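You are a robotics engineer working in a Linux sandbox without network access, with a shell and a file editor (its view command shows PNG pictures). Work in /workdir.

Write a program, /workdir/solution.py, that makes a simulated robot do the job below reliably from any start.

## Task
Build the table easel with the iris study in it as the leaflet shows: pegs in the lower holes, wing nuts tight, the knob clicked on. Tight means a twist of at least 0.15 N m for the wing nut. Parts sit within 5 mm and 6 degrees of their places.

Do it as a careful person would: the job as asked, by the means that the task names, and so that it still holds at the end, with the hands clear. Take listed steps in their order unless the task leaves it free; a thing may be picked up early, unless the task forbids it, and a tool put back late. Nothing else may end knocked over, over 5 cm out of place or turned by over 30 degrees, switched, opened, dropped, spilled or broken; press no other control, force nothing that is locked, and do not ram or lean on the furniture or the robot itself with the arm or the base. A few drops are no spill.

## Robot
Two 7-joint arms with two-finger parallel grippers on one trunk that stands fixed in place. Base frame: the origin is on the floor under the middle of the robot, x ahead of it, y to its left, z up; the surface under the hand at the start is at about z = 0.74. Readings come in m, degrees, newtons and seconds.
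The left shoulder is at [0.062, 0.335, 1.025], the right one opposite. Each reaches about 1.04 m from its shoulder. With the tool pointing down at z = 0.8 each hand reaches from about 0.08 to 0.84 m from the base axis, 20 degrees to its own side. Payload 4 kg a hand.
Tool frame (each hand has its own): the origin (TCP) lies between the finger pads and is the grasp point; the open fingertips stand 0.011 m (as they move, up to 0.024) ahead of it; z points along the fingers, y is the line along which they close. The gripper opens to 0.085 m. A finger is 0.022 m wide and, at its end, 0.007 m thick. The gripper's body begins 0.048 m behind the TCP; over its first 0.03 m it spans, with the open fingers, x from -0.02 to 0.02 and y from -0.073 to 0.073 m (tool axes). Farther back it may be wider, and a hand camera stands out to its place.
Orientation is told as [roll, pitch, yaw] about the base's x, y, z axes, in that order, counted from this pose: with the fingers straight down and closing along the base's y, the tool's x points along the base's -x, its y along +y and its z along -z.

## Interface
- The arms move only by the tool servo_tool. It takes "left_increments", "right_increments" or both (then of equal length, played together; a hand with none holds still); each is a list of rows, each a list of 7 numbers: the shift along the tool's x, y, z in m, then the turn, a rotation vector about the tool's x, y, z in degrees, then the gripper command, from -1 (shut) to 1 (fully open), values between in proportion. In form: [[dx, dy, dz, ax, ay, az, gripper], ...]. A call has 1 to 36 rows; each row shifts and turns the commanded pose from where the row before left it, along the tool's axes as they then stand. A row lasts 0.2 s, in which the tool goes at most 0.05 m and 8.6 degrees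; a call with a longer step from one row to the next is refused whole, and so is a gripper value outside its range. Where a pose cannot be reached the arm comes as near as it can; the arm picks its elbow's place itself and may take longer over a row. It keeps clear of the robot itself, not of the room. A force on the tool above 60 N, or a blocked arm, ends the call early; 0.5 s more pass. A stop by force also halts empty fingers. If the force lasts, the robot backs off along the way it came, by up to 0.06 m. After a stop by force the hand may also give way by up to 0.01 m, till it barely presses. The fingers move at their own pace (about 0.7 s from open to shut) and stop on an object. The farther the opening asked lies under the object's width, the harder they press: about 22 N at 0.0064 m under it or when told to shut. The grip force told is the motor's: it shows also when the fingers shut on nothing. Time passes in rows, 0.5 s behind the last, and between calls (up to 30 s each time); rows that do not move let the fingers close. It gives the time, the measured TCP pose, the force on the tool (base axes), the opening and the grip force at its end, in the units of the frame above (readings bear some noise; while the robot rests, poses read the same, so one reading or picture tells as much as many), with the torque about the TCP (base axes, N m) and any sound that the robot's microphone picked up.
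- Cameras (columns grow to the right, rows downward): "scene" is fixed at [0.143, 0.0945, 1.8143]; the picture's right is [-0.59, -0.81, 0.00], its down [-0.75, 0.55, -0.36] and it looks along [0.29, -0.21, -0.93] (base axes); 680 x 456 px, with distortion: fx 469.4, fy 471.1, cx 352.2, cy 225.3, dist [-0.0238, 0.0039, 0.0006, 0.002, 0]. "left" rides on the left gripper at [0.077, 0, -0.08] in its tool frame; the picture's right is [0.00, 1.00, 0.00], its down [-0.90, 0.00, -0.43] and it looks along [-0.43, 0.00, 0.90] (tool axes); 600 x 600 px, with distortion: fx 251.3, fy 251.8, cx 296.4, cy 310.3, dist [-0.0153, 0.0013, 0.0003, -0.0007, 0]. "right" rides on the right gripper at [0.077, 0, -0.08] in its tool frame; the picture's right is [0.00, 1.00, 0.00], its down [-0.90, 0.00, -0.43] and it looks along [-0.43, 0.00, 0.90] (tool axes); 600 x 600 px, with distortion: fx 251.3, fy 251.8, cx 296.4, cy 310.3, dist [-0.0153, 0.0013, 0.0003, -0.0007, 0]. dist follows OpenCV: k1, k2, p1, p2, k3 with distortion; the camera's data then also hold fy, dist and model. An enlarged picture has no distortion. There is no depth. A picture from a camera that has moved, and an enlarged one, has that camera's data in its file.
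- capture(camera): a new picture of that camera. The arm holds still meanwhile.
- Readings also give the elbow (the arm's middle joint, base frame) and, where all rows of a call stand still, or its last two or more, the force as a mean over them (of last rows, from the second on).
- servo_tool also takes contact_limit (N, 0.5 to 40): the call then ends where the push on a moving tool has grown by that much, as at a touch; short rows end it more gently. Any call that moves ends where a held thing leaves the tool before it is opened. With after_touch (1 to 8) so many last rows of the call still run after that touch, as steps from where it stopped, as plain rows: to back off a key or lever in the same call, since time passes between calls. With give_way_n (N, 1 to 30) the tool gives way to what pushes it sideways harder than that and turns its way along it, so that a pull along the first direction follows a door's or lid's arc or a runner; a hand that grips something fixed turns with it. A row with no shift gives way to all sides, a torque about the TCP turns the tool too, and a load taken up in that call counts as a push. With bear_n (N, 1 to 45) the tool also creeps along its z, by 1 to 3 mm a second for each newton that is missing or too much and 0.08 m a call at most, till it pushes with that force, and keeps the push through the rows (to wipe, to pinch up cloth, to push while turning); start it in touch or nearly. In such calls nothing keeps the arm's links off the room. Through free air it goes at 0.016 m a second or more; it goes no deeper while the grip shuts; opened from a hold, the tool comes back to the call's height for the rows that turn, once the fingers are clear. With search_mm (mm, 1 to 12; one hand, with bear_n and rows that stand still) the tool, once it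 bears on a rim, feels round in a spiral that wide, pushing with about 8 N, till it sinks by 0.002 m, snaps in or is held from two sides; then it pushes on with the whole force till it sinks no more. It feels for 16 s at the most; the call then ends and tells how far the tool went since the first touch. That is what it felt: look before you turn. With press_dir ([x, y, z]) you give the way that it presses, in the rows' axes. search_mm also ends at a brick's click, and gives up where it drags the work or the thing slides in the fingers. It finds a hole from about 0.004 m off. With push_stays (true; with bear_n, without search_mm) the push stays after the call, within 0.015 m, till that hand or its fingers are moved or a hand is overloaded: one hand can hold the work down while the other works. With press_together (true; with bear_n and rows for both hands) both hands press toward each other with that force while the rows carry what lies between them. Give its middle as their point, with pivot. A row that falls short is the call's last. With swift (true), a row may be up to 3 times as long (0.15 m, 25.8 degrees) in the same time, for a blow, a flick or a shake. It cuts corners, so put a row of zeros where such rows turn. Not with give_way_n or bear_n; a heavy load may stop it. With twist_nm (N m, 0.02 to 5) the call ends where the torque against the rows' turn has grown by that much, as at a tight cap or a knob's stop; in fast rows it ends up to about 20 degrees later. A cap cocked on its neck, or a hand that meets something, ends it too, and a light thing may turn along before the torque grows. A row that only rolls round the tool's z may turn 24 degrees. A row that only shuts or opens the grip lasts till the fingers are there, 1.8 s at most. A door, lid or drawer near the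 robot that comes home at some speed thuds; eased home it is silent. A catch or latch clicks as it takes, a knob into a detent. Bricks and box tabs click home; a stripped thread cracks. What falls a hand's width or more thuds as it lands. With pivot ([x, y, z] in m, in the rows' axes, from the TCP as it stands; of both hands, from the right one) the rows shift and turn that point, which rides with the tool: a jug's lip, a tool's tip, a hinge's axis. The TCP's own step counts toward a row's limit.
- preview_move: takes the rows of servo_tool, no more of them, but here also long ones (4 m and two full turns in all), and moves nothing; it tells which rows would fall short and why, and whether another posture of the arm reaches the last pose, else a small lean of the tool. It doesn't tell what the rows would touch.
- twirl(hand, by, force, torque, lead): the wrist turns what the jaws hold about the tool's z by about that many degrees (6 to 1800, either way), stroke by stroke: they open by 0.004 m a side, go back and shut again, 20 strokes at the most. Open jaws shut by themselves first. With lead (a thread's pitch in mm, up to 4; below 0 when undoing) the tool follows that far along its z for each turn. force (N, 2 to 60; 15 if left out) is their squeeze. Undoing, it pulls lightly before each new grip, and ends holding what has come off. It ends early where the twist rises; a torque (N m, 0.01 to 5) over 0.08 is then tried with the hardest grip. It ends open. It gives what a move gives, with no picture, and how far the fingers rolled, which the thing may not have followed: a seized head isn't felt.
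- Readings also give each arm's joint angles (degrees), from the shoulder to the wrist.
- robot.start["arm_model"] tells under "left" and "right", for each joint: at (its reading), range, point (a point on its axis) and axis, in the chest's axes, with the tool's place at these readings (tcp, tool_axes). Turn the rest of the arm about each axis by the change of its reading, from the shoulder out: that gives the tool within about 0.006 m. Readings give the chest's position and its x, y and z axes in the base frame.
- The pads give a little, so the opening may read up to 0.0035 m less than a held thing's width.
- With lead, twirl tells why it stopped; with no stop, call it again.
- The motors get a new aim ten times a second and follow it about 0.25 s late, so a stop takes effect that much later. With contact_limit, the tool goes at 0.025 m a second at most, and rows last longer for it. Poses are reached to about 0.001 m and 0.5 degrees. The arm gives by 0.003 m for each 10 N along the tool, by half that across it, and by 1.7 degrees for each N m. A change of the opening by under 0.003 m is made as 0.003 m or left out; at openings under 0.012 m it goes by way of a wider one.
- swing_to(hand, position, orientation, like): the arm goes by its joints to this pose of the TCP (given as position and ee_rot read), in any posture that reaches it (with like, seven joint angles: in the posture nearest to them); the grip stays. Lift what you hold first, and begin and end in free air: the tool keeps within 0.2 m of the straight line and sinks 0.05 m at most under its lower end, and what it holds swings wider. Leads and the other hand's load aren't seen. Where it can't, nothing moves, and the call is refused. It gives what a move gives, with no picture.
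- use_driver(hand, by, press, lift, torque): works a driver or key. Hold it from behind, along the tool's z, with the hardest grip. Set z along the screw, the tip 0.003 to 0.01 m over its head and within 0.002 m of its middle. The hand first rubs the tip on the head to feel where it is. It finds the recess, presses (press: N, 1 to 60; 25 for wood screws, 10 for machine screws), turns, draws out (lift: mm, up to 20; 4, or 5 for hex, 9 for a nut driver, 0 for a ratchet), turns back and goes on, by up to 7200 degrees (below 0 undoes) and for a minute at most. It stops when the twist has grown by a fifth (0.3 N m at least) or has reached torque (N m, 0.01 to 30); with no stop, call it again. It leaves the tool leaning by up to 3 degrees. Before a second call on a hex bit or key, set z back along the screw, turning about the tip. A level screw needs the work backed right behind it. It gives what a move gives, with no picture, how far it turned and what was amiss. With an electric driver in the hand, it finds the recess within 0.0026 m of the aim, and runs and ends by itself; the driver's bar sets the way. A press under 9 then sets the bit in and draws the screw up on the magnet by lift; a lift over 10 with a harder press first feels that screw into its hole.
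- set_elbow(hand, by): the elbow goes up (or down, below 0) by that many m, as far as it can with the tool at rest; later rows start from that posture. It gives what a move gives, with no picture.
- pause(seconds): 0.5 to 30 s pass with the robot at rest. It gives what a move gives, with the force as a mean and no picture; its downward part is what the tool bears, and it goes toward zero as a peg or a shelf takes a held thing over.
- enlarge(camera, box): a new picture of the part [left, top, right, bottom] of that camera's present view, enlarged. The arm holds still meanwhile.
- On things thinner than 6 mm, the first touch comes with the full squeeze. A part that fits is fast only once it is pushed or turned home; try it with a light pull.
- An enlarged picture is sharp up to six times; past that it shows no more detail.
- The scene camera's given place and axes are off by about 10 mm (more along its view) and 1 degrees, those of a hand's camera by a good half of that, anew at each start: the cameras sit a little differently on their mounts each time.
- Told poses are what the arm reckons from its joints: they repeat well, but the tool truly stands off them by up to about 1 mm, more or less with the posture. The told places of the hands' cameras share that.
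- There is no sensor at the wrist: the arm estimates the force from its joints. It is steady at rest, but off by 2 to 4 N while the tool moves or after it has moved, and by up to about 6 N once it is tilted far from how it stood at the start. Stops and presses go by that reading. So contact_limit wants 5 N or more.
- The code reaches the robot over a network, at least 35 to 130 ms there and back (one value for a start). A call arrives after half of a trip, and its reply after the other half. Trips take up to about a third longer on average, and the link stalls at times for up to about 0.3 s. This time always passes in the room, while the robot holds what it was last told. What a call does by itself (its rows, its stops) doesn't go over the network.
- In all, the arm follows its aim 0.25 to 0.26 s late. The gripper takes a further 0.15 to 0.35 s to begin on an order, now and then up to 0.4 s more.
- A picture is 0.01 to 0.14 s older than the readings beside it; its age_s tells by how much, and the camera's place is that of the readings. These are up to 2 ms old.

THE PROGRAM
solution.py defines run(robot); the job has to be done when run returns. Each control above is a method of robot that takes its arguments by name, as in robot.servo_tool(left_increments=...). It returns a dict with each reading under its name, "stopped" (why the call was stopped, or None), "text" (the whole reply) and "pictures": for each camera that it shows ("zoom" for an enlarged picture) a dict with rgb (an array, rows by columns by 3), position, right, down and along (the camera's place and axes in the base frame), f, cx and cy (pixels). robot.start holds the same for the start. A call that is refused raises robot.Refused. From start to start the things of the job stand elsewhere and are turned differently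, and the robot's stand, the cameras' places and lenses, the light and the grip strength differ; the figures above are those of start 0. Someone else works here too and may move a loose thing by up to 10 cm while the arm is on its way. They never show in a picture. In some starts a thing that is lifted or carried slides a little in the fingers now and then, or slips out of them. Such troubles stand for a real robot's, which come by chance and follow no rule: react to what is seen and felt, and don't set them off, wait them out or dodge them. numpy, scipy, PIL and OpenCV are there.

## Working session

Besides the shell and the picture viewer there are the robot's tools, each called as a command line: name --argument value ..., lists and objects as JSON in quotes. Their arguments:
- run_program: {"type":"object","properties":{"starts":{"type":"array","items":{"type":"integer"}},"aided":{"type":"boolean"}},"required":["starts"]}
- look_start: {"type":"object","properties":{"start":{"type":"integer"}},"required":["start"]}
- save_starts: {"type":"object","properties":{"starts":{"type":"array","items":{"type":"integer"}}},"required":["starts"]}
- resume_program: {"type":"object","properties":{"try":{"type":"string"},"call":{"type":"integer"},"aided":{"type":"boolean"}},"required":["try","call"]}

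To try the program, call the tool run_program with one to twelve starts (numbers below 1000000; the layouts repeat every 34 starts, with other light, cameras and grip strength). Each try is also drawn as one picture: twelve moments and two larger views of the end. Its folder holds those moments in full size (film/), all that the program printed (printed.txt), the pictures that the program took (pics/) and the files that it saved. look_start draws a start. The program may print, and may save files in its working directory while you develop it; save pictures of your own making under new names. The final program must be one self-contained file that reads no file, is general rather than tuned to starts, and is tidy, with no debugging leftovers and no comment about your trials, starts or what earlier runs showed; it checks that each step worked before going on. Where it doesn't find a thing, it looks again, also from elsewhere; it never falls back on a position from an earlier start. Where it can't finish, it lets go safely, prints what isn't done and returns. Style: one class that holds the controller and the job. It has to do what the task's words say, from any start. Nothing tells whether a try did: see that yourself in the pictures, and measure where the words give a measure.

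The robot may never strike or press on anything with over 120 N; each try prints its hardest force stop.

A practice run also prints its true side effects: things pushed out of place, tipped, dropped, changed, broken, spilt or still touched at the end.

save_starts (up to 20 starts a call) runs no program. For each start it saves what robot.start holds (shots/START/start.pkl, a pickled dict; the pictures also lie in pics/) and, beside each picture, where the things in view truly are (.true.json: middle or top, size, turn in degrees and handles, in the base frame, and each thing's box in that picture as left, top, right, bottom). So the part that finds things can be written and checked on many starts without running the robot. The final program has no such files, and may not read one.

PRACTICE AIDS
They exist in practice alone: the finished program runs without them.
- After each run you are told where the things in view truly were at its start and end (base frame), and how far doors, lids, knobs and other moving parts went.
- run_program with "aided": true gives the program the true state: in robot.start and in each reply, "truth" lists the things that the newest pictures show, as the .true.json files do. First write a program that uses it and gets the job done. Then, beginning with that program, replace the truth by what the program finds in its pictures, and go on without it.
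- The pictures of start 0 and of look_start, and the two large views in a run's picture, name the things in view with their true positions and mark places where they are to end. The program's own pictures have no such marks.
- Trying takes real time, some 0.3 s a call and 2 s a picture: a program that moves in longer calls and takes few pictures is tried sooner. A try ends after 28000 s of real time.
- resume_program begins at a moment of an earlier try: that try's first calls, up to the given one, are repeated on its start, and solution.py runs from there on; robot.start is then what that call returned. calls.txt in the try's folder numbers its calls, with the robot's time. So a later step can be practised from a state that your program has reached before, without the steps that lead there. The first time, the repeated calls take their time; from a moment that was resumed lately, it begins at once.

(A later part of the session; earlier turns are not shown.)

run_program --starts '[5,7,9,10,12,14,15,19]' --aided true

```text
start 5: the program ran to its end; ended at 1765 s after 891 calls; force stops 2, the hardest at 72 N; side effects: none; picture: runs/045_start5/film.png
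truly, at the start (base frame, m): weighted easel sole middle [0.643, -0.028, 0.754], turned -45.0 degrees; easel foot middle [0.493, 0.057, 0.766], turned -43.0 degrees; easel upright middle [0.508, 0.136, 0.749], turned -45.0 degrees; ledge peg middle [0.434, -0.096, 0.747], turned -16.0 degrees; easel foot middle [0.787, 0.013, 0.766], turned 77.0 degrees; easel upright middle [0.79, -0.162, 0.749], turned -44.0 degrees; ledge peg middle [0.509, -0.134, 0.747], turned -46.0 degrees; picture ledge middle [0.997, -0.3, 0.748], turned 150.0 degrees; top rail middle [0.768, -0.35, 0.746], turned -13.0 degrees; easel mast middle [0.497, 0.188, 0.752], turned -139.0 degrees; iris study middle [0.692, 0.164, 0.819], turned -27.0 degrees; picture clamp middle [0.594, -0.095, 0.749], turned -100.0 degrees; brush trough middle [0.375, 0.138, 0.748], turned -132.0 degrees; wing nut middle [0.535, -0.043, 0.746], turned 8.0 degrees; wing nut middle [0.701, -0.185, 0.746], turned 133.0 degrees; mast knob middle [0.388, -0.004, 0.748], turned -155.0 degrees
truly, at the end (base frame, m): weighted easel sole middle [0.621, 0.014, 0.754], turned -23.0 degrees; easel foot middle [0.554, 0.037, 0.766], turned -24.0 degrees; easel upright middle [0.556, 0.041, 0.852], turned 155.0 degrees; easel foot middle [0.683, -0.018, 0.766], turned -24.0 degrees; easel upright middle [0.685, -0.013, 0.852], turned 155.0 degrees; picture ledge middle [0.616, 0.004, 0.824], turned -23.0 degrees; top rail middle [0.621, 0.015, 0.936], turned -23.0 degrees; easel mast middle [0.621, 0.015, 0.876], turned -23.0 degrees; iris study middle [0.693, 0.164, 0.819], turned -29.0 degrees; picture clamp middle [0.401, -0.02, 0.749], turned -60.0 degrees; brush trough middle [0.594, -0.046, 0.768], turned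 157.0 degrees; wing nut middle [0.556, 0.041, 0.951], turned -72.0 degrees; wing nut middle [0.685, -0.013, 0.951], turned 34.0 degrees; mast knob middle [0.44, -0.08, 0.748], turned -116.0 degrees
run_through'] 3.48 0.59 F [ 0.  -1.1 -1.6] [ -0.3  44.3 -29.3  71.1   1.6  61.7  69.4] time: 1645.5
[1652 #822]   detect right 0.72 [] cpu 0.17
[1652 #822]   detect left 0.66 [] cpu 0.19
[1656 #824]   detect scene 0.66 [] cpu 0.23
[1656 #825]   detect scene 0.66 [] cpu 0.23
[1656 #826]   detect scene 0.66 [] cpu 0.21
[1656 #827]   detect scene 0.66 [] cpu 0.22
[1656 #828]   detect scene 0.66 [] cpu 0.2
[1656 #829]   detect scene 0.66 [] cpu 0.19
[1656 #830]   detect scene 0.66 [] cpu 0.11
[1656 #831]   detect scene 0.66 [] cpu 0.14
[1661 #833]   detect left 0.66 [] cpu 0.14
[1666 #835]   detect left 0.66 [] cpu 0.24
[1669 #837]   detect left 0.66 [] cpu 0.22
[1672 #839]   detect left 0.66 [] cpu 0.38
[1679 #842]   detect right 0.66 [] cpu 0.11
[1681 #844]   detect right 0.66 [] cpu 0.22
[1684 #846]   detect right 0.66 [] cpu 0.09
[1686 #848]   detect right 0.66 [] cpu 0.15
With 12 parts in place: the mast is not to be found.
[1686 #848] REVIEW
[1696 #853]   easel 1403 0.66 [ 0.53  2.18  1.2  -5.65]
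[1696 #853]   easel 109 0.48 [-0.09  0.02 -0.02 -0.6  -0.7   1.59]
[1696 #854]     TRUE ledge peg [-70.4 -11.6  67.8  -0.9  86. ]
[1696 #854]     TRUE ledge peg [ 69.1 -17.4  66.8  -1.9  83. ]
[1696 #854]     TRUE picture ledge [ -0.9 -11.3  82.8   0.1   0. ]
[1696 #854]   detect left 0.72 [] cpu 0.34
[1705 #856]   detect scene 0.72 [] cpu 0.22
[1713 #860]   detect right 0.72 [] cpu 0.19
[1713 #860]   detect right 0.66 [] cpu 0.33
[1717 #862]   detect scene 0.66 [] cpu 0.2
[1717 #863]   detect scene 0.66 [] cpu 0.19
[1717 #864]   detect scene 0.66 [] cpu 0.18
[1717 #865]   detect scene 0.66 [] cpu 0.14
[1717 #866]   detect scene 0.66 [] cpu 0.2
[1717 #867]   detect scene 0.66 [] cpu 0.21
[1717 #868]   detect scene 0.66 [] cpu 0.12
[1717 #869]   detect scene 0.66 [] cpu 0.11
[1722 #871]   detect right 0.66 [] cpu 0.27
[1729 #874]   detect left 0.66 [] cpu 0.16
[1736 #877]   detect right 0.66 [] cpu 0.18
[1738 #879]   detect right 0.66 [] cpu 0.07
[1738 #879]     swing 2 right [ 12.  60. -22.  33.  27.  71.  64.] -> [ 45.  28.   0.  61.  -0.  90. 105.] 
[1743 #882]   detect right 0.66 [] cpu 0.38
[1743 #882]     swing 2 right [ 43.  32.  -3.  80.   2.  68. 104.] -> [-59.   3. -20.  91.   1.  86. 129.] 
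[1751 #885]   detect left 0.66 [] cpu 0.23
[1757 #888]   detect right 0.66 [] cpu 0.14
[1760 #890]   detect right 0.66 [] cpu 0.08
With 12 parts in place: the mast is not to be found.
Not done: mast, study, clamp, knob.
[1765 #891] END cpu 286.75 wall 2710.6 MB 322

start 7: the program ran to its end; ended at 1344 s after 724 calls; force stops 0; side effects: none; picture: runs/045_start7/film.png
truly, at the start (base frame, m): weighted easel sole middle [0.635, -0.052, 0.754], turned -50.0 degrees; easel foot middle [0.301, -0.025, 0.766], turned 16.0 degrees; easel upright middle [0.571, 0.155, 0.749], turned -57.0 degrees; ledge peg middle [0.43, -0.142, 0.747], turned -13.0 degrees; easel foot middle [0.738, -0.151, 0.766], turned -48.0 degrees; easel upright middle [0.809, -0.194, 0.749], turned -63.0 degrees; ledge peg middle [0.616, -0.271, 0.747], turned -40.0 degrees; picture ledge middle [0.925, -0.298, 0.748], turned -80.0 degrees; top rail middle [0.73, -0.361, 0.746], turned 131.0 degrees; easel mast middle [0.456, 0.147, 0.752], turned -133.0 degrees; iris study middle [0.724, 0.046, 0.819], turned -41.0 degrees; picture clamp middle [0.472, -0.203, 0.749], turned 45.0 degrees; brush trough middle [0.422, 0.192, 0.748], turned 43.0 degrees; wing nut middle [0.363, -0.132, 0.746], turned -74.0 degrees; wing nut middle [0.613, -0.139, 0.746], turned -84.0 degrees; mast knob middle [0.544, -0.131, 0.748], turned 123.0 degrees
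truly, at the end (base frame, m): weighted easel sole middle [0.462, -0.021, 0.754], turned -32.0 degrees; easel foot middle [0.4, 0.012, 0.766], turned -33.0 degrees; easel upright middle [0.403, 0.016, 0.852], turned 146.0 degrees; easel foot middle [0.519, -0.062, 0.766], turned -33.0 degrees; easel upright middle [0.521, -0.058, 0.852], turned 146.0 degrees; ledge peg middle [0.398, 0.007, 0.81], turned -33.0 degrees; picture ledge middle [0.456, -0.03, 0.824], turned -32.0 degrees; top rail middle [0.463, -0.02, 0.936], turned 148.0 degrees; easel mast middle [0.463, -0.02, 0.877], turned -32.0 degrees; iris study middle [0.452, -0.038, 0.896], turned -32.0 degrees; picture clamp middle [0.457, -0.029, 0.973], turned -32.0 degrees; brush trough middle [0.426, -0.076, 0.768], turned -32.0 degrees; wing nut middle [0.403, 0.016, 0.951], turned -178.0 degrees; wing nut middle [0.521, -0.057, 0.951], turned -179.0 degrees; mast knob middle [0.464, -0.019, 1.004], turned 122.0 degrees
F [-2.2 -0.4 11.5] [ 47.6  28.2  17.1  71.7  -8.1  80.8 -61.2] time: 1297.5
[1299 #704]     OFF ['advance', 'advance', 'click_on', 'run_through'] 9.99 0.54 F [-2.5 -0.1 12.9] [ 47.6  28.2  17.1  71.8  -8.1  80.7 -61.1] time: 1298.7
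[1300 #705]     call servo_tool ['advance', 'click_on', 'run_through'] F [-1.7  0.6 14.1] None ['heard: snap'] []
[1300 #705]     OFF ['advance', 'advance', 'click_on', 'run_through'] 10.58 0.54 F [-1.7  0.6 14.1] [ 47.5  28.2  17.1  71.9  -8.1  80.5 -61.1] time: 1299.9
[1303 #708]   easel 593 0.78 [0.67 0.36 0.05 2.15]
[1303 #708]   above knob [60.   0.8] 257.83 [ 0.33 -0.16 -0.08 33.96] true [-0.76 -0.81 -2.63]
[1303 #708] PUSHER 8 ('right', 0.036, 3.9, '(0.500,-0.094,0.833) tilt 75 dir 59 camup -0.0') cpu 0.36
[1306 #709]     TRUE ledge peg [ 68.9 -12.9  68.1   1.4  86. ]
[1306 #709]     TRUE ledge peg [-70.2 -13.5  68.3   3.4  86. ]
[1306 #709]     TRUE picture ledge [ -0.2 -13.   83.2  -0.6   1. ]
[1306 #709]     swing 2 right [ 46.  28.  17.  56.  -8.  97. -62.] -> [ -43.   24.  -35.  137. -100.   56. -110.] 
[1314 #712]   easel 1008 0.63 [ 5.27 -0.29 -1.01 -0.8 ]
[1318 #713]     TRUE ledge peg [ 68.6 -12.6  69.1   1.5  86. ]
[1318 #713]     TRUE ledge peg [-70.5 -13.3  69.3   3.5  86. ]
[1318 #713]     TRUE picture ledge [ -0.5 -12.7  84.2  -0.5   1. ]
[1320 #714]     TRUE ledge peg [ 69.5 -12.   70.1   0.5  89. ]
[1322 #716]   easel 1009 0.56 [ 5.04 -0.05 -0.05  6.65]
[1322 #716]   pushed; easel moved [ 0.36  0.34 -1.06] 0.34
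[1322 #716]     TRUE ledge peg [ 69.3 -12.7  70.2  -0.9  89. ]
[1322 #716]     TRUE ledge peg [-70.6 -13.1  69.3   3.1  86. ]
[1322 #716]     TRUE picture ledge [ -0.6 -12.9  84.2  -0.9   1. ]
[1322 #716] PUSHER 8 None cpu 0.34
[1322 #716] PUSHER 6 ('right', 0.085, 4.3, '(0.378,-0.009,0.852) tilt 75 dir 104 camup -0.0') cpu 0.4
[1326 #717]     TRUE ledge peg [ 69.3 -12.7  70.2  -0.9  89. ]
[1326 #717]     TRUE ledge peg [-70.6 -13.1  69.3   3.1  86. ]
[1326 #717]     TRUE picture ledge [ -0.6 -12.9  84.2  -0.9   1. ]
[1326 #718]   easel 446 0.72 [ 0.31  1.58 -0.6  -2.52]
[1332 #720]     TRUE ledge peg [-70.2 -12.1  70.9  -2.8  90. ]
[1334 #722]   easel 447 0.81 [-0.23  0.12  0.42 -7.83]
[1334 #722]   pushed; easel moved [-0.01  2.76 -0.18] 0.59
[1334 #722]     TRUE ledge peg [ 69.4 -14.   70.3  -0.3  89. ]
[1334 #722]     TRUE ledge peg [-69.9 -13.1  70.5  -1.3  90. ]
[1334 #722]     TRUE picture ledge [ -1.1 -14.1  84.4  -0.3   0. ]
The easel is built.
[1344 #724] END cpu 180.1 wall 2246.53 MB 326

start 9: the program ran to its end; ended at 1889 s after 1099 calls; force stops 0; side effects: none; picture: runs/045_start9/film.png
truly, at the start (base frame, m): weighted easel sole middle [0.709, 0.031, 0.754], turned -44.0 degrees; easel foot middle [0.611, 0.167, 0.766], turned -49.0 degrees; easel upright middle [0.579, 0.207, 0.749], turned -45.0 degrees; ledge peg middle [0.601, 0.033, 0.747], turned -52.0 degrees; easel foot middle [0.88, -0.027, 0.766], turned -49.0 degrees; easel upright middle [0.855, -0.125, 0.749], turned -45.0 degrees; ledge peg middle [0.716, -0.171, 0.747], turned -27.0 degrees; picture ledge middle [0.905, -0.206, 0.748], turned 19.0 degrees; top rail middle [0.772, -0.288, 0.746], turned 130.0 degrees; easel mast middle [0.539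, 0.221, 0.752], turned -131.0 degrees; iris study middle [0.752, 0.229, 0.819], turned -68.0 degrees; picture clamp middle [0.479, 0.054, 0.749], turned 144.0 degrees; brush trough middle [0.447, 0.217, 0.748], turned 42.0 degrees; wing nut middle [0.649, -0.042, 0.746], turned -51.0 degrees; wing nut middle [0.386, 0.066, 0.746], turned 108.0 degrees; mast knob middle [0.622, 0.367, 0.748], turned 88.0 degrees
truly, at the end (base frame, m): weighted easel sole middle [0.623, 0.058, 0.754], turned -133.0 degrees; easel foot middle [0.667, 0.113, 0.766], turned -134.0 degrees; easel upright middle [0.67, 0.109, 0.852], turned -135.0 degrees; ledge peg middle [0.663, 0.116, 0.809], turned -133.0 degrees; easel foot middle [0.572, 0.011, 0.766], turned -134.0 degrees; easel upright middle [0.575, 0.007, 0.852], turned -135.0 degrees; ledge peg middle [0.559, 0.03, 0.799], turned -156.0 degrees; picture ledge middle [0.615, 0.066, 0.823], turned -133.0 degrees; top rail middle [0.624, 0.058, 0.936], turned -133.0 degrees; easel mast middle [0.624, 0.058, 0.877], turned 47.0 degrees; iris study middle [0.608, 0.071, 0.894], turned -133.0 degrees; picture clamp middle [0.616, 0.065, 0.971], turned -133.0 degrees; brush trough middle [0.575, 0.104, 0.768], turned 47.0 degrees; wing nut middle [0.575, 0.007, 0.951], turned 82.0 degrees; wing nut middle [0.67, 0.109, 0.951], turned 85.0 degrees; mast knob middle [0.625, 0.057, 1.004], turned 47.0 degrees
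-0.3  0.5 14.4] [ 24.9  47.6  -2.8  35.5   2.   96.2 -71.5] time: 1844.3
[1846 #1081]     OFF ['advance', 'advance', 'click_on', 'run_through'] 11.31 0.73 F [-0.2  0.9 15.8] [ 24.9  47.7  -2.8  35.5   2.   96.2 -71.6] time: 1845.5
[1847 #1082]     call servo_tool ['advance', 'click_on', 'run_through'] F [ 0.3  1.3 16.3] None ['heard: snap'] []
[1847 #1082]     OFF ['advance', 'advance', 'click_on', 'run_through'] 11.72 0.73 F [ 0.3  1.3 16.3] [ 24.9  47.6  -2.8  35.8   2.   95.9 -71.6] time: 1846.7
[1849 #1085]   easel 643 0.77 [-0.43  0.3   0.12 -3.76]
[1849 #1085]   above knob [60.    0.85] 257.84 [ -1.06   0.57  -0.11 -16.52] true [-0.64  0.35 -1.88]
[1849 #1085] PUSHER 8 ('left', 0.036, 4.1, '(0.537,0.035,0.832) tilt 75 dir -59 camup -0.0') cpu 0.37
[1849 #1085]     swing 2 left [ 25.  49.  -2.  27.   2. 103. -71.] -> [  -2.   21.   -2.  135. -113.   63.   67.] 
[1859 #1086]     TRUE ledge peg [-69.6 -12.1  69.    1.6  88. ]
[1859 #1086]     TRUE ledge peg [ 64.4 -26.7  58.9 -22.4  88. ]
[1859 #1086]     TRUE picture ledge [ -0.2 -11.   82.9   0.6   1. ]
[1861 #1088]   easel 1148 0.66 [0.   0.23 1.11 3.81]
[1865 #1089]     TRUE ledge peg [-69.6 -12.1  67.9   1.4  88. ]
[1865 #1089]     TRUE ledge peg [ 64.3 -27.2  57.7 -22.6  88. ]
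[1865 #1089]     TRUE picture ledge [ -0.3 -11.3  81.8   0.4   1. ]
[1869 #1092]   easel 1127 0.66 [-0.02 -0.09 -0.32 -0.43]
[1869 #1092]   pushed; easel moved [0.01 0.36 0.79] 0.19
[1869 #1092]     TRUE ledge peg [-69.6 -12.   68.2   1.4  88. ]
[1869 #1092]     TRUE ledge peg [ 64.4 -27.1  58.1 -23.6  90. ]
[1869 #1092]     TRUE picture ledge [ -0.2 -11.2  82.1   0.4   1. ]
[1869 #1092] PUSHER 8 ('left', 0.036, 2.8, '(0.639,0.140,0.833) tilt 75 dir -43 camup -0.0') cpu 0.39
[1873 #1093]     TRUE ledge peg [-69.6 -12.   68.2   1.4  88. ]
[1873 #1093]     TRUE ledge peg [ 64.4 -27.1  58.1 -23.6  90. ]
[1873 #1093]     TRUE picture ledge [ -0.2 -11.2  82.1   0.4   1. ]
[1873 #1094]   easel 821 0.59 [-4.19 -0.42 -0.39  2.12]
[1878 #1096]     TRUE ledge peg [-70.4 -10.   69.6   0.3  89. ]
[1880 #1097]     TRUE ledge peg [-70.4 -10.   68.6   0.3  89. ]
[1880 #1098]   easel 849 0.65 [  0.11   0.81  -0.22 -53.95]
[1880 #1098]   pushed; easel moved [ 0.88  0.42 -0.61] 0.03
[1880 #1098]     TRUE ledge peg [-70.4 -11.   68.8   0.3  89. ]
[1880 #1098]     TRUE ledge peg [ 63.5 -27.6  58.7 -22.7  88. ]
[1880 #1098]     TRUE picture ledge [ -1.1 -11.6  82.7   0.3   1. ]
The easel is built.
[1888 #1099] END cpu 252.32 wall 3101.52 MB 324

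start 10: the program ran to its end; ended at 1433 s after 801 calls; force stops 0; side effects: none; picture: runs/045_start10/film.png
truly, at the start (base frame, m): weighted easel sole middle [0.617, -0.028, 0.754], turned -175.0 degrees; easel foot middle [0.51, 0.107, 0.766], turned -52.0 degrees; easel upright middle [0.477, 0.171, 0.749], turned -38.0 degrees; ledge peg middle [0.433, -0.038, 0.747], turned -25.0 degrees; easel foot middle [0.763, -0.064, 0.766], turned -49.0 degrees; easel upright middle [0.78, -0.115, 0.749], turned -46.0 degrees; ledge peg middle [0.489, -0.11, 0.747], turned -50.0 degrees; picture ledge middle [0.867, -0.142, 0.748], turned 57.0 degrees; top rail middle [0.648, -0.271, 0.746], turned -51.0 degrees; easel mast middle [0.453, 0.216, 0.752], turned -132.0 degrees; iris study middle [0.649, 0.154, 0.819], turned -57.0 degrees; picture clamp middle [0.374, 0.0, 0.749], turned -17.0 degrees; brush trough middle [0.406, 0.252, 0.748], turned 46.0 degrees; wing nut middle [0.274, 0.049, 0.746], turned -26.0 degrees; wing nut middle [0.77, 0.038, 0.746], turned 25.0 degrees; mast knob middle [0.456, -0.086, 0.748], turned -131.0 degrees
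truly, at the end (base frame, m): weighted easel sole middle [0.588, -0.048, 0.754], turned 118.0 degrees; easel foot middle [0.552, 0.011, 0.766], turned -63.0 degrees; easel upright middle [0.556, 0.013, 0.852], turned -64.0 degrees; ledge peg middle [0.546, 0.009, 0.809], turned -62.0 degrees; easel foot middle [0.616, -0.112, 0.766], turned -63.0 degrees; easel upright middle [0.621, -0.11, 0.852], turned -65.0 degrees; picture ledge middle [0.579, -0.053, 0.824], turned -62.0 degrees; top rail middle [0.589, -0.049, 0.936], turned -62.0 degrees; easel mast middle [0.589, -0.048, 0.877], turned -62.0 degrees; iris study middle [0.57, -0.057, 0.895], turned -62.0 degrees; picture clamp middle [0.58, -0.053, 0.972], turned -62.0 degrees; brush trough middle [0.53, -0.078, 0.768], turned 117.0 degrees; wing nut middle [0.556, 0.013, 0.951], turned -95.0 degrees; wing nut middle [0.621, -0.11, 0.951], turned -118.0 degrees; mast knob middle [0.59, -0.048, 1.004], turned 152.0 degrees
advance', 'click_on', 'run_through'] 10.58 0.73 F [ 2.   2.8 15.7] [26.6 42.1 -3.5 46.7  2.5 90.7 90.9] time: 1385.3
[1386 #784]     call servo_tool ['advance', 'click_on', 'run_through'] F [ 1.7  2.6 17.3] None ['heard: snap'] []
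[1386 #784]     OFF ['advance', 'advance', 'click_on', 'run_through'] 11.22 0.73 F [ 1.7  2.6 17.3] [26.6 42.1 -3.5 46.7  2.5 90.5 90.9] time: 1386.5
[1389 #787]   easel 580 0.81 [-0.28  0.33 -0.09 -2.56]
[1389 #787]   above knob [63.    0.83] 257.71 [ 0.04  0.4  -0.7  18.24] true [ 0.45 -0.06 -1.85]
[1389 #787] PUSHER 8 ('right', 0.036, 5.0, '(0.580,-0.136,0.832) tilt 75 dir 72 camup 0.0') cpu 0.37
[1399 #788]     TRUE ledge peg [-70.1 -14.7  68.8   3.7  84. ]
[1399 #788]     TRUE ledge peg [ 69.9 -14.   68.9  -3.3  84. ]
[1399 #788]     TRUE picture ledge [  0.6 -10.8  83.8   0.7   1. ]
[1402 #790]   easel 637 0.68 [ 0.69 -0.69 -1.5   4.59]
[1406 #791]     TRUE ledge peg [-70.8 -13.7  70.3   3.4  84. ]
[1406 #791]     TRUE ledge peg [ 69.2 -13.6  70.4  -3.6  84. ]
[1406 #791]     TRUE picture ledge [ -0.1 -10.1  85.3   0.4   1. ]
[1408 #792]     TRUE ledge peg [69.3 -9.1 70.4 -2.6 88. ]
[1410 #794]   easel 637 0.76 [-0.09 -3.29 -0.3  -1.92]
[1410 #794]   pushed; easel moved [ 0.61  1.13 -1.81] 0.15
[1410 #794]     TRUE ledge peg [-70.7 -15.5  70.6   3.5  84. ]
[1410 #794]     TRUE ledge peg [ 69.4 -10.6  70.7  -1.5  88. ]
[1410 #794]     TRUE picture ledge [  0.  -11.7  85.6   0.5   1. ]
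[1410 #794] PUSHER 8 None cpu 0.29
[1410 #794] PUSHER 6 ('right', 0.085, 4.4, '(0.522,0.005,0.851) tilt 75 dir 73 camup 0.0') cpu 0.39
[1413 #795]     TRUE ledge peg [-70.7 -15.5  70.6   3.5  84. ]
[1413 #795]     TRUE ledge peg [ 69.4 -10.6  70.7  -1.5  88. ]
[1413 #795]     TRUE picture ledge [  0.  -11.7  85.6   0.5   1. ]
[1413 #796]   easel 511 0.7 [ 0.6  -0.16 -0.58 50.32]
[1418 #798]     TRUE ledge peg [-71.2 -11.   71.2   1.6  87. ]
[1418 #798]     TRUE ledge peg [ 68.8 -10.3  72.2  -2.4  88. ]
[1420 #799]     TRUE ledge peg [ 68.8 -10.3  71.2  -2.4  88. ]
[1420 #800]   easel 522 0.78 [ 0.02 -0.09  0.49 -1.01]
[1420 #800]   pushed; easel moved [ 0.59 -0.03 -0.08] 0.17
[1420 #800]     TRUE ledge peg [-71.2 -11.   70.7   0.7  87. ]
[1420 #800]     TRUE ledge peg [ 68.8 -10.2  70.8  -2.3  88. ]
[1420 #800]     TRUE picture ledge [ -1.  -10.2  85.7   0.7   1. ]
[1420 #800]     swing 2 right [  12.   58.   11.  129. -114.   86.  -88.] -> [-80.  13. -80.  90.  13.  88. 115.] 
The easel is built.
[1433 #801] END cpu 177.52 wall 2414.02 MB 310

start 12: the program ran to its end; ended at 1410 s after 820 calls; force stops 0; side effects: none; picture: runs/045_start12/film.png
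truly, at the start (base frame, m): weighted easel sole middle [0.697, -0.018, 0.754], turned 137.0 degrees; easel foot middle [0.54, 0.075, 0.766], turned 128.0 degrees; easel upright middle [0.484, 0.106, 0.749], turned -39.0 degrees; ledge peg middle [0.553, -0.133, 0.747], turned -19.0 degrees; easel foot middle [0.621, -0.081, 0.766], turned 69.0 degrees; easel upright middle [0.82, -0.159, 0.749], turned -45.0 degrees; ledge peg middle [0.607, -0.209, 0.747], turned -56.0 degrees; picture ledge middle [0.896, -0.285, 0.748], turned -12.0 degrees; top rail middle [0.727, -0.35, 0.746], turned 135.0 degrees; easel mast middle [0.437, 0.129, 0.752], turned -135.0 degrees; iris study middle [0.666, 0.169, 0.819], turned -31.0 degrees; picture clamp middle [0.418, -0.048, 0.749], turned -107.0 degrees; brush trough middle [0.469, 0.228, 0.748], turned 46.0 degrees; wing nut middle [0.347, 0.104, 0.746], turned 19.0 degrees; wing nut middle [0.655, -0.223, 0.746], turned -152.0 degrees; mast knob middle [0.286, 0.039, 0.748], turned 145.0 degrees
truly, at the end (base frame, m): weighted easel sole middle [0.589, -0.071, 0.754], turned 165.0 degrees; easel foot middle [0.52, -0.058, 0.766], turned -16.0 degrees; easel upright middle [0.521, -0.053, 0.852], turned 163.0 degrees; ledge peg middle [0.518, -0.063, 0.809], turned -16.0 degrees; easel foot middle [0.655, -0.094, 0.766], turned -16.0 degrees; easel upright middle [0.656, -0.089, 0.852], turned -17.0 degrees; ledge peg middle [0.653, -0.099, 0.809], turned -17.0 degrees; picture ledge middle [0.586, -0.082, 0.824], turned -15.0 degrees; top rail middle [0.589, -0.07, 0.936], turned 165.0 degrees; easel mast middle [0.589, -0.07, 0.877], turned -15.0 degrees; iris study middle [0.585, -0.091, 0.896], turned -15.0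 degrees; picture clamp middle [0.587, -0.08, 0.972], turned -15.0 degrees; brush trough middle [0.571, -0.135, 0.768], turned -15.0 degrees; wing nut middle [0.521, -0.053, 0.951], turned -59.0 degrees; wing nut middle [0.656, -0.089, 0.951], turned -74.0 degrees; mast knob middle [0.589, -0.069, 1.004], turned 150.0 degrees
362.4
[1364 #801]     OFF ['advance', 'advance', 'click_on', 'run_through'] 9.9 0.65 F [-0.5  1.8 13.6] [ 26.5  40.6   1.3  49.   -0.9  89.8 -40.4] time: 1363.6
[1365 #802]     OFF ['advance', 'advance', 'click_on', 'run_through'] 11.59 0.71 F [-0.5  1.8 14.9] [ 26.5  40.6   1.3  49.1  -0.9  89.7 -40.4] time: 1364.8
[1366 #803]     call servo_tool ['advance', 'click_on', 'run_through'] F [-0.9  1.4 16.8] None ['heard: snap'] []
[1366 #803]     OFF ['advance', 'advance', 'click_on', 'run_through'] 11.83 0.71 F [-0.9  1.4 16.8] [ 26.5  40.6   1.2  49.3  -0.9  89.5 -40.4] time: 1366.0
[1370 #806]   easel 651 0.77 [-0.15  0.16 -0.19  0.67]
[1370 #806]   above knob [62.    0.89] 257.51 [ 0.14  0.1   0.07 22.04] true [-0.38  0.68 -1.76]
[1370 #806] PUSHER 8 ('right', 0.036, 3.0, '(0.646,-0.132,0.832) tilt 75 dir 75 camup -0.0') cpu 0.37
[1380 #807]     TRUE ledge peg [-70.8 -12.4  68.8  -2.   86. ]
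[1380 #807]     TRUE ledge peg [ 68.  -12.6  68.7  -5.   86. ]
[1380 #807]     TRUE picture ledge [ -0.7 -11.3  83.7  -0.    0. ]
[1380 #808]   easel 998 0.57 [-0.52  0.44  0.44 -0.7 ]
[1385 #810]     TRUE ledge peg [ 69.  -10.8  69.2  -2.   88. ]
[1387 #811]     TRUE ledge peg [ 69.  -10.8  68.2  -2.   88. ]
[1387 #812]   easel 1000 0.61 [-0.22 -0.36  0.11  0.44]
[1387 #812]   pushed; easel moved [-0.74  0.08  0.56] 0.01
[1387 #812]     TRUE ledge peg [-70.  -12.5  68.2  -2.   86. ]
[1387 #812]     TRUE ledge peg [ 69.2 -10.5  68.1  -2.   88. ]
[1387 #812]     TRUE picture ledge [  0.1 -11.4  83.2  -0.    0. ]
[1387 #812] PUSHER 8 ('right', 0.036, 2.7, '(0.503,-0.096,0.833) tilt 75 dir 90 camup 0.0') cpu 0.35
[1391 #813]     TRUE ledge peg [-70.  -12.5  68.2  -2.   86. ]
[1391 #813]     TRUE ledge peg [ 69.2 -10.5  68.1  -2.   88. ]
[1391 #813]     TRUE picture ledge [  0.1 -11.4  83.2  -0.    0. ]
[1391 #814]   easel 637 0.69 [ 0.81  1.27 -0.85 -1.55]
[1397 #816]     TRUE ledge peg [-71.3 -12.   70.1   0.1  87. ]
[1397 #816]     TRUE ledge peg [ 68.4 -11.7  70.   -1.9  88. ]
[1399 #817]     TRUE ledge peg [-71.3 -12.   69.1  -0.9  88. ]
[1399 #817]     TRUE ledge peg [ 68.4 -11.7  69.   -1.9  88. ]
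[1399 #818]   easel 649 0.72 [-0.05  0.01  0.02 -0.67]
[1399 #818]   pushed; easel moved [ 0.74  1.46 -0.83] 0.13
[1399 #818]     TRUE ledge peg [-71.3 -12.1  69.   -0.9  88. ]
[1399 #818]     TRUE ledge peg [ 68.4 -11.6  69.   -1.9  88. ]
[1399 #818]     TRUE picture ledge [ -0.7 -12.7  84.    0.1   0. ]
The easel is built.
[1410 #820] END cpu 184.09 wall 2386.56 MB 325

start 14: the program ran to its end; ended at 1702 s after 1014 calls; force stops 0; side effects: none; picture: runs/045_start14/film.png
truly, at the start (base frame, m): weighted easel sole middle [0.643, -0.028, 0.754], turned -45.0 degrees; easel foot middle [0.503, 0.047, 0.766], turned -56.0 degrees; easel upright middle [0.491, 0.131, 0.749], turned -38.0 degrees; ledge peg middle [0.489, -0.094, 0.747], turned -58.0 degrees; easel foot middle [0.588, -0.108, 0.766], turned -132.0 degrees; easel upright middle [0.767, -0.175, 0.749], turned -56.0 degrees; ledge peg middle [0.64, -0.212, 0.747], turned -29.0 degrees; picture ledge middle [0.949, -0.206, 0.748], turned -43.0 degrees; top rail middle [0.807, -0.353, 0.746], turned -61.0 degrees; easel mast middle [0.493, 0.205, 0.752], turned -136.0 degrees; iris study middle [0.716, 0.144, 0.819], turned -49.0 degrees; picture clamp middle [0.51, -0.161, 0.749], turned 138.0 degrees; brush trough middle [0.437, 0.206, 0.748], turned 45.0 degrees; wing nut middle [0.81, -0.033, 0.746], turned 137.0 degrees; wing nut middle [0.729, -0.019, 0.746], turned -48.0 degrees; mast knob middle [0.332, 0.103, 0.748], turned 85.0 degrees
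truly, at the end (base frame, m): weighted easel sole middle [0.621, -0.069, 0.754], turned -67.0 degrees; easel foot middle [0.589, -0.006, 0.766], turned -67.0 degrees; easel upright middle [0.593, -0.005, 0.852], turned -69.0 degrees; easel foot middle [0.644, -0.135, 0.766], turned -68.0 degrees; easel upright middle [0.649, -0.133, 0.852], turned -69.0 degrees; ledge peg middle [0.584, -0.009, 0.809], turned -66.0 degrees; picture ledge middle [0.611, -0.073, 0.824], turned -67.0 degrees; top rail middle [0.622, -0.069, 0.936], turned -67.0 degrees; easel mast middle [0.622, -0.069, 0.877], turned -67.0 degrees; iris study middle [0.603, -0.076, 0.895], turned -67.0 degrees; picture clamp middle [0.613, -0.073, 0.972], turned -67.0 degrees; brush trough middle [0.56, -0.094, 0.768], turned -66.0 degrees; wing nut middle [0.649, -0.133, 0.951], turned -15.0 degrees; wing nut middle [0.593, -0.005, 0.951], turned 85.0 degrees; mast knob middle [0.623, -0.068, 1.004], turned 157.0 degrees
vance', 'advance', 'click_on', 'run_through'] 6.56 0.51 F [ 2.6  0.3 12.4] [ 20.2  47.4 -14.7  37.3  10.7  95.7  60.8] time: 1651.6
[1653 #994]     OFF ['advance', 'advance', 'click_on', 'run_through'] 7.95 0.65 F [ 2.5 -0.2 12.9] [ 20.2  47.3 -14.7  37.4  10.7  95.6  60.8] time: 1652.7
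[1654 #995]     OFF ['advance', 'advance', 'click_on', 'run_through'] 9.15 0.81 F [ 2.8 -0.5 14. ] [ 20.2  47.2 -14.6  37.7  10.7  95.2  60.7] time: 1653.9
[1655 #996]     call servo_tool ['advance', 'click_on', 'run_through'] F [ 3.2 -0.7 15.7] None ['heard: snap'] []
[1655 #996]     OFF ['advance', 'advance', 'click_on', 'run_through'] 9.85 0.77 F [ 3.2 -0.7 15.7] [ 20.2  47.2 -14.6  37.9  10.8  95.1  60.7] time: 1655.0
[1658 #999]   easel 823 0.67 [-0.23  0.16 -0.31 -0.78]
[1658 #999]   above knob [53.    0.91] 257.53 [  0.07   0.07  -0.48 -25.69] true [-1.53  0.69 -0.95]
[1658 #999] PUSHER 8 ('left', 0.036, 4.4, '(0.610,-0.158,0.831) tilt 75 dir 8 camup -0.0') cpu 0.45
[1665 #1000]     TRUE ledge peg [ 68.4 -12.3  69.5   1.6  86. ]
[1665 #1000]     TRUE ledge peg [-71.7 -13.7  69.6   2.6  85. ]
[1665 #1000]     TRUE picture ledge [ -1.1 -11.7  84.6  -0.4   0. ]
[1672 #1002]   easel 1128 0.76 [ 4.19 -1.16 -0.03 -2.27]
[1680 #1006]   easel 1142 0.72 [0.84 0.47 0.02 1.59]
[1680 #1006]   pushed; easel moved [ 0.02 -0.68 -0.01] 0.04
[1680 #1006]     TRUE ledge peg [ 68.8 -10.7  69.5  -0.4  88. ]
[1680 #1006]     TRUE ledge peg [-71.7 -13.1  69.6   2.6  85. ]
[1680 #1006]     TRUE picture ledge [ -1.1 -11.   84.6  -0.4   0. ]
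[1680 #1006] PUSHER 8 ('left', 0.036, 4.7, '(0.549,-0.018,0.831) tilt 75 dir 38 camup 0.0') cpu 0.43
[1684 #1007]     TRUE ledge peg [ 68.8 -10.7  69.5  -0.4  88. ]
[1684 #1007]     TRUE ledge peg [-71.7 -13.1  69.6   2.6  85. ]
[1684 #1007]     TRUE picture ledge [ -1.1 -11.   84.6  -0.4   0. ]
[1684 #1008]   easel 612 0.65 [ 0.27 -4.08 -0.38 -0.02]
[1689 #1010]     TRUE ledge peg [-71.7 -10.9  71.    0.6  88. ]
[1691 #1011]     TRUE ledge peg [-70.8 -11.3  70.    0.6  89. ]
[1691 #1012]   easel 614 0.7 [-0.68 -1.19  0.77 -4.8 ]
[1691 #1012]   pushed; easel moved [-0.46  0.27  0.38] 0.28
[1691 #1012]     TRUE ledge peg [ 69.2 -10.3  69.2  -0.1  87. ]
[1691 #1012]     TRUE ledge peg [-70.1 -10.6  69.2   0.9  89. ]
[1691 #1012]     TRUE picture ledge [ -0.6 -11.   84.2  -0.1   0. ]
[1694 #1013]     swing 2 left [ 62.  58. -15.  73.  76. 102. 133.] -> [-80.  13. -80.  90.  13.  88. 115.] 
The easel is built.
[1702 #1014] END cpu 202.23 wall 2749.05 MB 303

start 15: the program ran to its end; ended at 1487 s after 752 calls; force stops 0; side effects: none; picture: runs/045_start15/film.png
truly, at the start (base frame, m): weighted easel sole middle [0.584, 0.053, 0.754], turned -135.0 degrees; easel foot middle [0.511, 0.22, 0.766], turned -45.0 degrees; easel upright middle [0.483, 0.258, 0.749], turned -47.0 degrees; ledge peg middle [0.468, -0.055, 0.747], turned -38.0 degrees; easel foot middle [0.63, -0.104, 0.766], turned -42.0 degrees; easel upright middle [0.784, -0.079, 0.749], turned -41.0 degrees; ledge peg middle [0.608, -0.04, 0.747], turned -78.0 degrees; picture ledge middle [0.945, -0.147, 0.748], turned 146.0 degrees; top rail middle [0.818, -0.21, 0.746], turned 171.0 degrees; easel mast middle [0.396, 0.229, 0.752], turned -138.0 degrees; iris study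 middle [0.637, 0.227, 0.819], turned -47.0 degrees; picture clamp middle [0.546, 0.146, 0.749], turned 77.0 degrees; brush trough middle [0.497, 0.402, 0.748], turned -135.0 degrees; wing nut middle [0.756, 0.055, 0.746], turned -71.0 degrees; wing nut middle [0.496, 0.073, 0.746], turned -78.0 degrees; mast knob middle [0.43, 0.084, 0.748], turned 88.0 degrees
truly, at the end (base frame, m): weighted easel sole middle [0.595, 0.049, 0.754], turned -150.0 degrees; easel foot middle [0.658, 0.079, 0.766], turned 29.0 degrees; easel upright middle [0.534, 0.014, 0.852], turned -151.0 degrees; ledge peg middle [0.66, 0.074, 0.809], turned 27.0 degrees; easel foot middle [0.536, 0.01, 0.766], turned 29.0 degrees; easel upright middle [0.655, 0.083, 0.852], turned -153.0 degrees; ledge peg middle [0.539, 0.005, 0.809], turned 28.0 degrees; picture ledge middle [0.6, 0.039, 0.824], turned 30.0 degrees; top rail middle [0.595, 0.049, 0.936], turned -150.0 degrees; easel mast middle [0.595, 0.049, 0.877], turned 30.0 degrees; iris study middle [0.605, 0.031, 0.896], turned 30.0 degrees; picture clamp middle [0.601, 0.04, 0.973], turned 30.0 degrees; brush trough middle [0.627, -0.009, 0.768], turned -150.0 degrees; wing nut middle [0.655, 0.083, 0.951], turned -100.0 degrees; wing nut middle [0.534, 0.014, 0.951], turned -125.0 degrees; mast knob middle [0.595, 0.05, 1.004], turned 60.0 degrees
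OFF ['advance', 'advance', 'click_on', 'run_through'] 8.92 0.59 F [ 0.8 -0.4 13.7] [ 20.6  45.  -20.1  43.   14.1  93.2 -64.3] time: 1434.5
[1436 #734]     OFF ['advance', 'advance', 'click_on', 'run_through'] 10.31 0.59 F [ 0.6 -0.9 15.4] [ 20.6  45.  -20.1  43.   14.1  93.1 -64.2] time: 1435.7
[1437 #735]     call servo_tool ['advance', 'click_on', 'run_through'] F [ 0.2 -3.  16.3] None ['heard: snap'] []
[1437 #735]     OFF ['advance', 'advance', 'click_on', 'run_through'] 11.01 0.64 F [ 0.2 -3.  16.3] [ 20.5  45.  -20.1  43.2  14.1  92.9 -64.2] time: 1436.9
[1440 #738]   easel 644 0.88 [-0.04 -0.08 -0.2  -0.02]
[1440 #738]   above knob [63.    0.86] 257.61 [  0.27  -0.03  -0.21 -14.79] true [-1.01  1.01 -2.04]
[1440 #738] PUSHER 8 None cpu 0.45
[1440 #738] PUSHER 6 ('right', 0.06, 5.1, '(0.681,0.048,0.843) tilt 75 dir 90 camup 0.0') cpu 0.37
[1447 #739]     TRUE ledge peg [69.  -8.8 68.7 -3.6 86. ]
[1447 #739]     TRUE ledge peg [-70.4 -11.2  68.4  -1.6  85. ]
[1447 #739]     TRUE picture ledge [-0.5 -9.6 83.5  0.4  1. ]
[1447 #739]     swing 2 right [-20.   2.  -5.  91.   0.  86. 130.] -> [ -5.  77. -20.  54. 118. -68.  35.] 
[1457 #741]   easel 1097 0.73 [-0.66 -0.2  -1.04  5.74]
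[1460 #742]     TRUE ledge peg [69.6 -9.  69.7 -3.9 86. ]
[1460 #742]     TRUE ledge peg [-69.8 -10.6  69.5  -1.9  85. ]
[1460 #742]     TRUE picture ledge [ 0.1 -9.4 84.6  0.1  1. ]
[1464 #745]   easel 1098 0.79 [-4.93  0.48 -0.12 -0.91]
[1464 #745]   pushed; easel moved [-0.55  0.58 -1.17] 0.28
[1464 #745]     TRUE ledge peg [69.6 -9.3 69.8 -2.9 87. ]
[1464 #745]     TRUE ledge peg [-69.9 -11.1  69.6  -1.9  85. ]
[1464 #745]     TRUE picture ledge [ 0.1 -9.8 84.7  0.1  0. ]
[1464 #745] PUSHER 8 ('right', 0.036, 3.2, '(0.556,-0.026,0.831) tilt 75 dir 120 camup 0.0') cpu 0.38
[1468 #746]     TRUE ledge peg [69.6 -9.3 69.8 -2.9 87. ]
[1468 #746]     TRUE ledge peg [-69.9 -11.1  69.6  -1.9  85. ]
[1468 #746]     TRUE picture ledge [ 0.1 -9.8 84.7  0.1  0. ]
[1468 #747]   easel 929 0.73 [ 0.62 -0.16 -0.19 -4.02]
[1475 #751]   easel 932 0.78 [ 0.28 -0.18  0.37 -1.13]
[1475 #751]   pushed; easel moved [0.85 0.06 0.18] 0.3
[1475 #751]     TRUE ledge peg [68.7 -8.7 69.6 -2.6 87. ]
[1475 #751]     TRUE ledge peg [-70.6  -9.   69.4  -1.6  87. ]
[1475 #751]     TRUE picture ledge [-0.8 -9.5 84.5  0.4  0. ]
[1475 #751]     swing 2 right [  -5.   81.  -13.   44.  132. -100.   39.] -> [-15.   2.   0.  92.   0.  86. 130.] 
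The easel is built.
[1487 #752] END cpu 209.09 wall 2363.8 MB 305

start 19: the program ran to its end; ended at 608 s after 314 calls; force stops 0; side effects: none; picture: runs/045_start19/film.png
truly, at the start (base frame, m): weighted easel sole middle [0.687, -0.119, 0.754], turned -28.0 degrees; easel foot middle [0.569, -0.023, 0.766], turned -43.0 degrees; easel upright middle [0.522, 0.007, 0.749], turned -41.0 degrees; ledge peg middle [0.593, -0.289, 0.747], turned -57.0 degrees; easel foot middle [0.629, -0.211, 0.766], turned -142.0 degrees; easel upright middle [0.887, -0.261, 0.749], turned -29.0 degrees; ledge peg middle [0.557, -0.234, 0.747], turned -27.0 degrees; picture ledge middle [1.0, -0.359, 0.748], turned -9.0 degrees; top rail middle [0.772, -0.472, 0.746], turned 101.0 degrees; easel mast middle [0.499, 0.051, 0.752], turned -135.0 degrees; iris study middle [0.708, 0.05, 0.819], turned -63.0 degrees; picture clamp middle [0.475, -0.137, 0.749], turned -105.0 degrees; brush trough middle [0.487, 0.101, 0.748], turned 49.0 degrees; wing nut middle [0.82, -0.229, 0.746], turned -119.0 degrees; wing nut middle [0.411, -0.094, 0.746], turned 65.0 degrees; mast knob middle [0.333, -0.053, 0.748], turned -106.0 degrees
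truly, at the end (base frame, m): weighted easel sole middle [0.635, -0.152, 0.754], turned -46.0 degrees; easel foot middle [0.582, -0.105, 0.766], turned -45.0 degrees; easel upright middle [0.585, -0.101, 0.852], turned -45.0 degrees; ledge peg middle [0.593, -0.289, 0.747], turned -57.0 degrees; easel foot middle [0.68, -0.205, 0.766], turned -45.0 degrees; easel upright middle [0.836, -0.222, 0.749], turned -6.0 degrees; ledge peg middle [0.557, -0.234, 0.747], turned -27.0 degrees; picture ledge middle [1.0, -0.359, 0.748], turned -9.0 degrees; top rail middle [0.772, -0.472, 0.746], turned 101.0 degrees; easel mast middle [0.499, 0.051, 0.752], turned -135.0 degrees; iris study middle [0.708, 0.05, 0.819], turned -63.0 degrees; picture clamp middle [0.475, -0.137, 0.749], turned -105.0 degrees; brush trough middle [0.487, 0.101, 0.748], turned 49.0 degrees; wing nut middle [0.813, -0.227, 0.746], turned -119.0 degrees; wing nut middle [0.411, -0.094, 0.746], turned 65.0 degrees; mast knob middle [0.333, -0.053, 0.748], turned -106.0 degrees
]   detect scene 0.66 [] cpu 1.41
[464 #252]   detect scene 0.66 [] cpu 0.37
[464 #253]   detect scene 0.66 [] cpu 0.39
[464 #254]   detect scene 0.66 [] cpu 1.48
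[464 #255]   detect scene 0.66 [] cpu 1.11
[479 #257]   detect right 0.66 [] cpu 1.01
[482 #259]   detect right 0.66 [] cpu 0.25
[482 #259]     swing 2 right [  37.   56.   57.   54.  -60.   76. -142.] -> [ -1.  58.   0.  29.   0.  93. -59.] 
[488 #261]   detect right 0.66 [] cpu 1.73
[492 #263]   detect right 0.66 [] cpu 1.8
[498 #265]   detect right 0.66 [] cpu 0.26
[498 #265]     swing 2 right [ 36.  24.  -5.  93.   3.  63. -72.] -> [  38.   16.  100.   93.  -15.   90. -128.] 
[506 #268]   detect left 0.66 [] cpu 0.31
[513 #271]   detect right 0.66 [] cpu 0.15
[516 #273]   detect right 0.66 [] cpu 0.09
With 4 parts in place: the upright is not to be found.
[516 #273] REVIEW
[526 #278]   easel 1021 0.86 [ 0.77 -0.29  0.85 -0.09]
[526 #278]   seated True upright [203.     0.89] [-0.47 -0.08 -0.01] [ 0.11  0.16 -0.66] true [ 0.7   0.15 -1.32]
[526 #278]   easel 216 0.11 [ 0.08 -0.18 -0.    0.94  0.63  4.07]
[526 #279]   detect left 0.72 [] cpu 0.62
[534 #281]   detect scene 0.72 [] cpu 1.15
[547 #286]   detect right 0.72 [] cpu 0.71
[547 #286]   detect left 0.66 [] cpu 1.07
[553 #288]   detect scene 0.66 [] cpu 1.68
[553 #289]   detect scene 0.66 [] cpu 1.72
[553 #290]   detect scene 0.66 [] cpu 1.64
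[553 #291]   detect scene 0.66 [] cpu 1.24
[553 #292]   detect scene 0.66 [] cpu 0.32
[553 #293]   detect scene 0.66 [] cpu 0.36
[553 #294]   detect scene 0.66 [] cpu 1.6
[553 #295]   detect scene 0.66 [] cpu 1.27
[567 #297]   detect right 0.66 [] cpu 0.95
[570 #299]   detect right 0.66 [] cpu 0.22
[570 #299]     swing 2 right [  34.   53.   46.   53.  -50.   72. -145.] -> [ -1.  58.   0.  29.   0.  93. -59.] 
[576 #301]   detect right 0.66 [] cpu 1.74
[580 #303]   detect right 0.66 [] cpu 1.71
[585 #305]   detect right 0.66 [] cpu 0.32
[585 #305]     swing 2 right [ 36.  24.  -5.  93.   2.  63. -72.] -> [  38.   16.  100.   93.  -15.   90. -128.] 
[594 #308]   detect left 0.66 [] cpu 0.3
[598 #309]     OFF ['bring', 'park', 'travel', 'run_through'] 3.04 0.33 F [-0.7 -0.4 -2. ] [-18.    2.4  -2.4  91.6  -0.1  85.9 130.8] time: 597.5
[601 #311]   detect right 0.66 [] cpu 0.12
[603 #313]   detect right 0.66 [] cpu 0.09
With 4 parts in place: the upright is not to be found.
Not done: upright, peg, peg, trough, ledge, rail, nut, nut, mast, study, clamp, knob.
[608 #314] END cpu 144.13 wall 1011.7 MB 337
```

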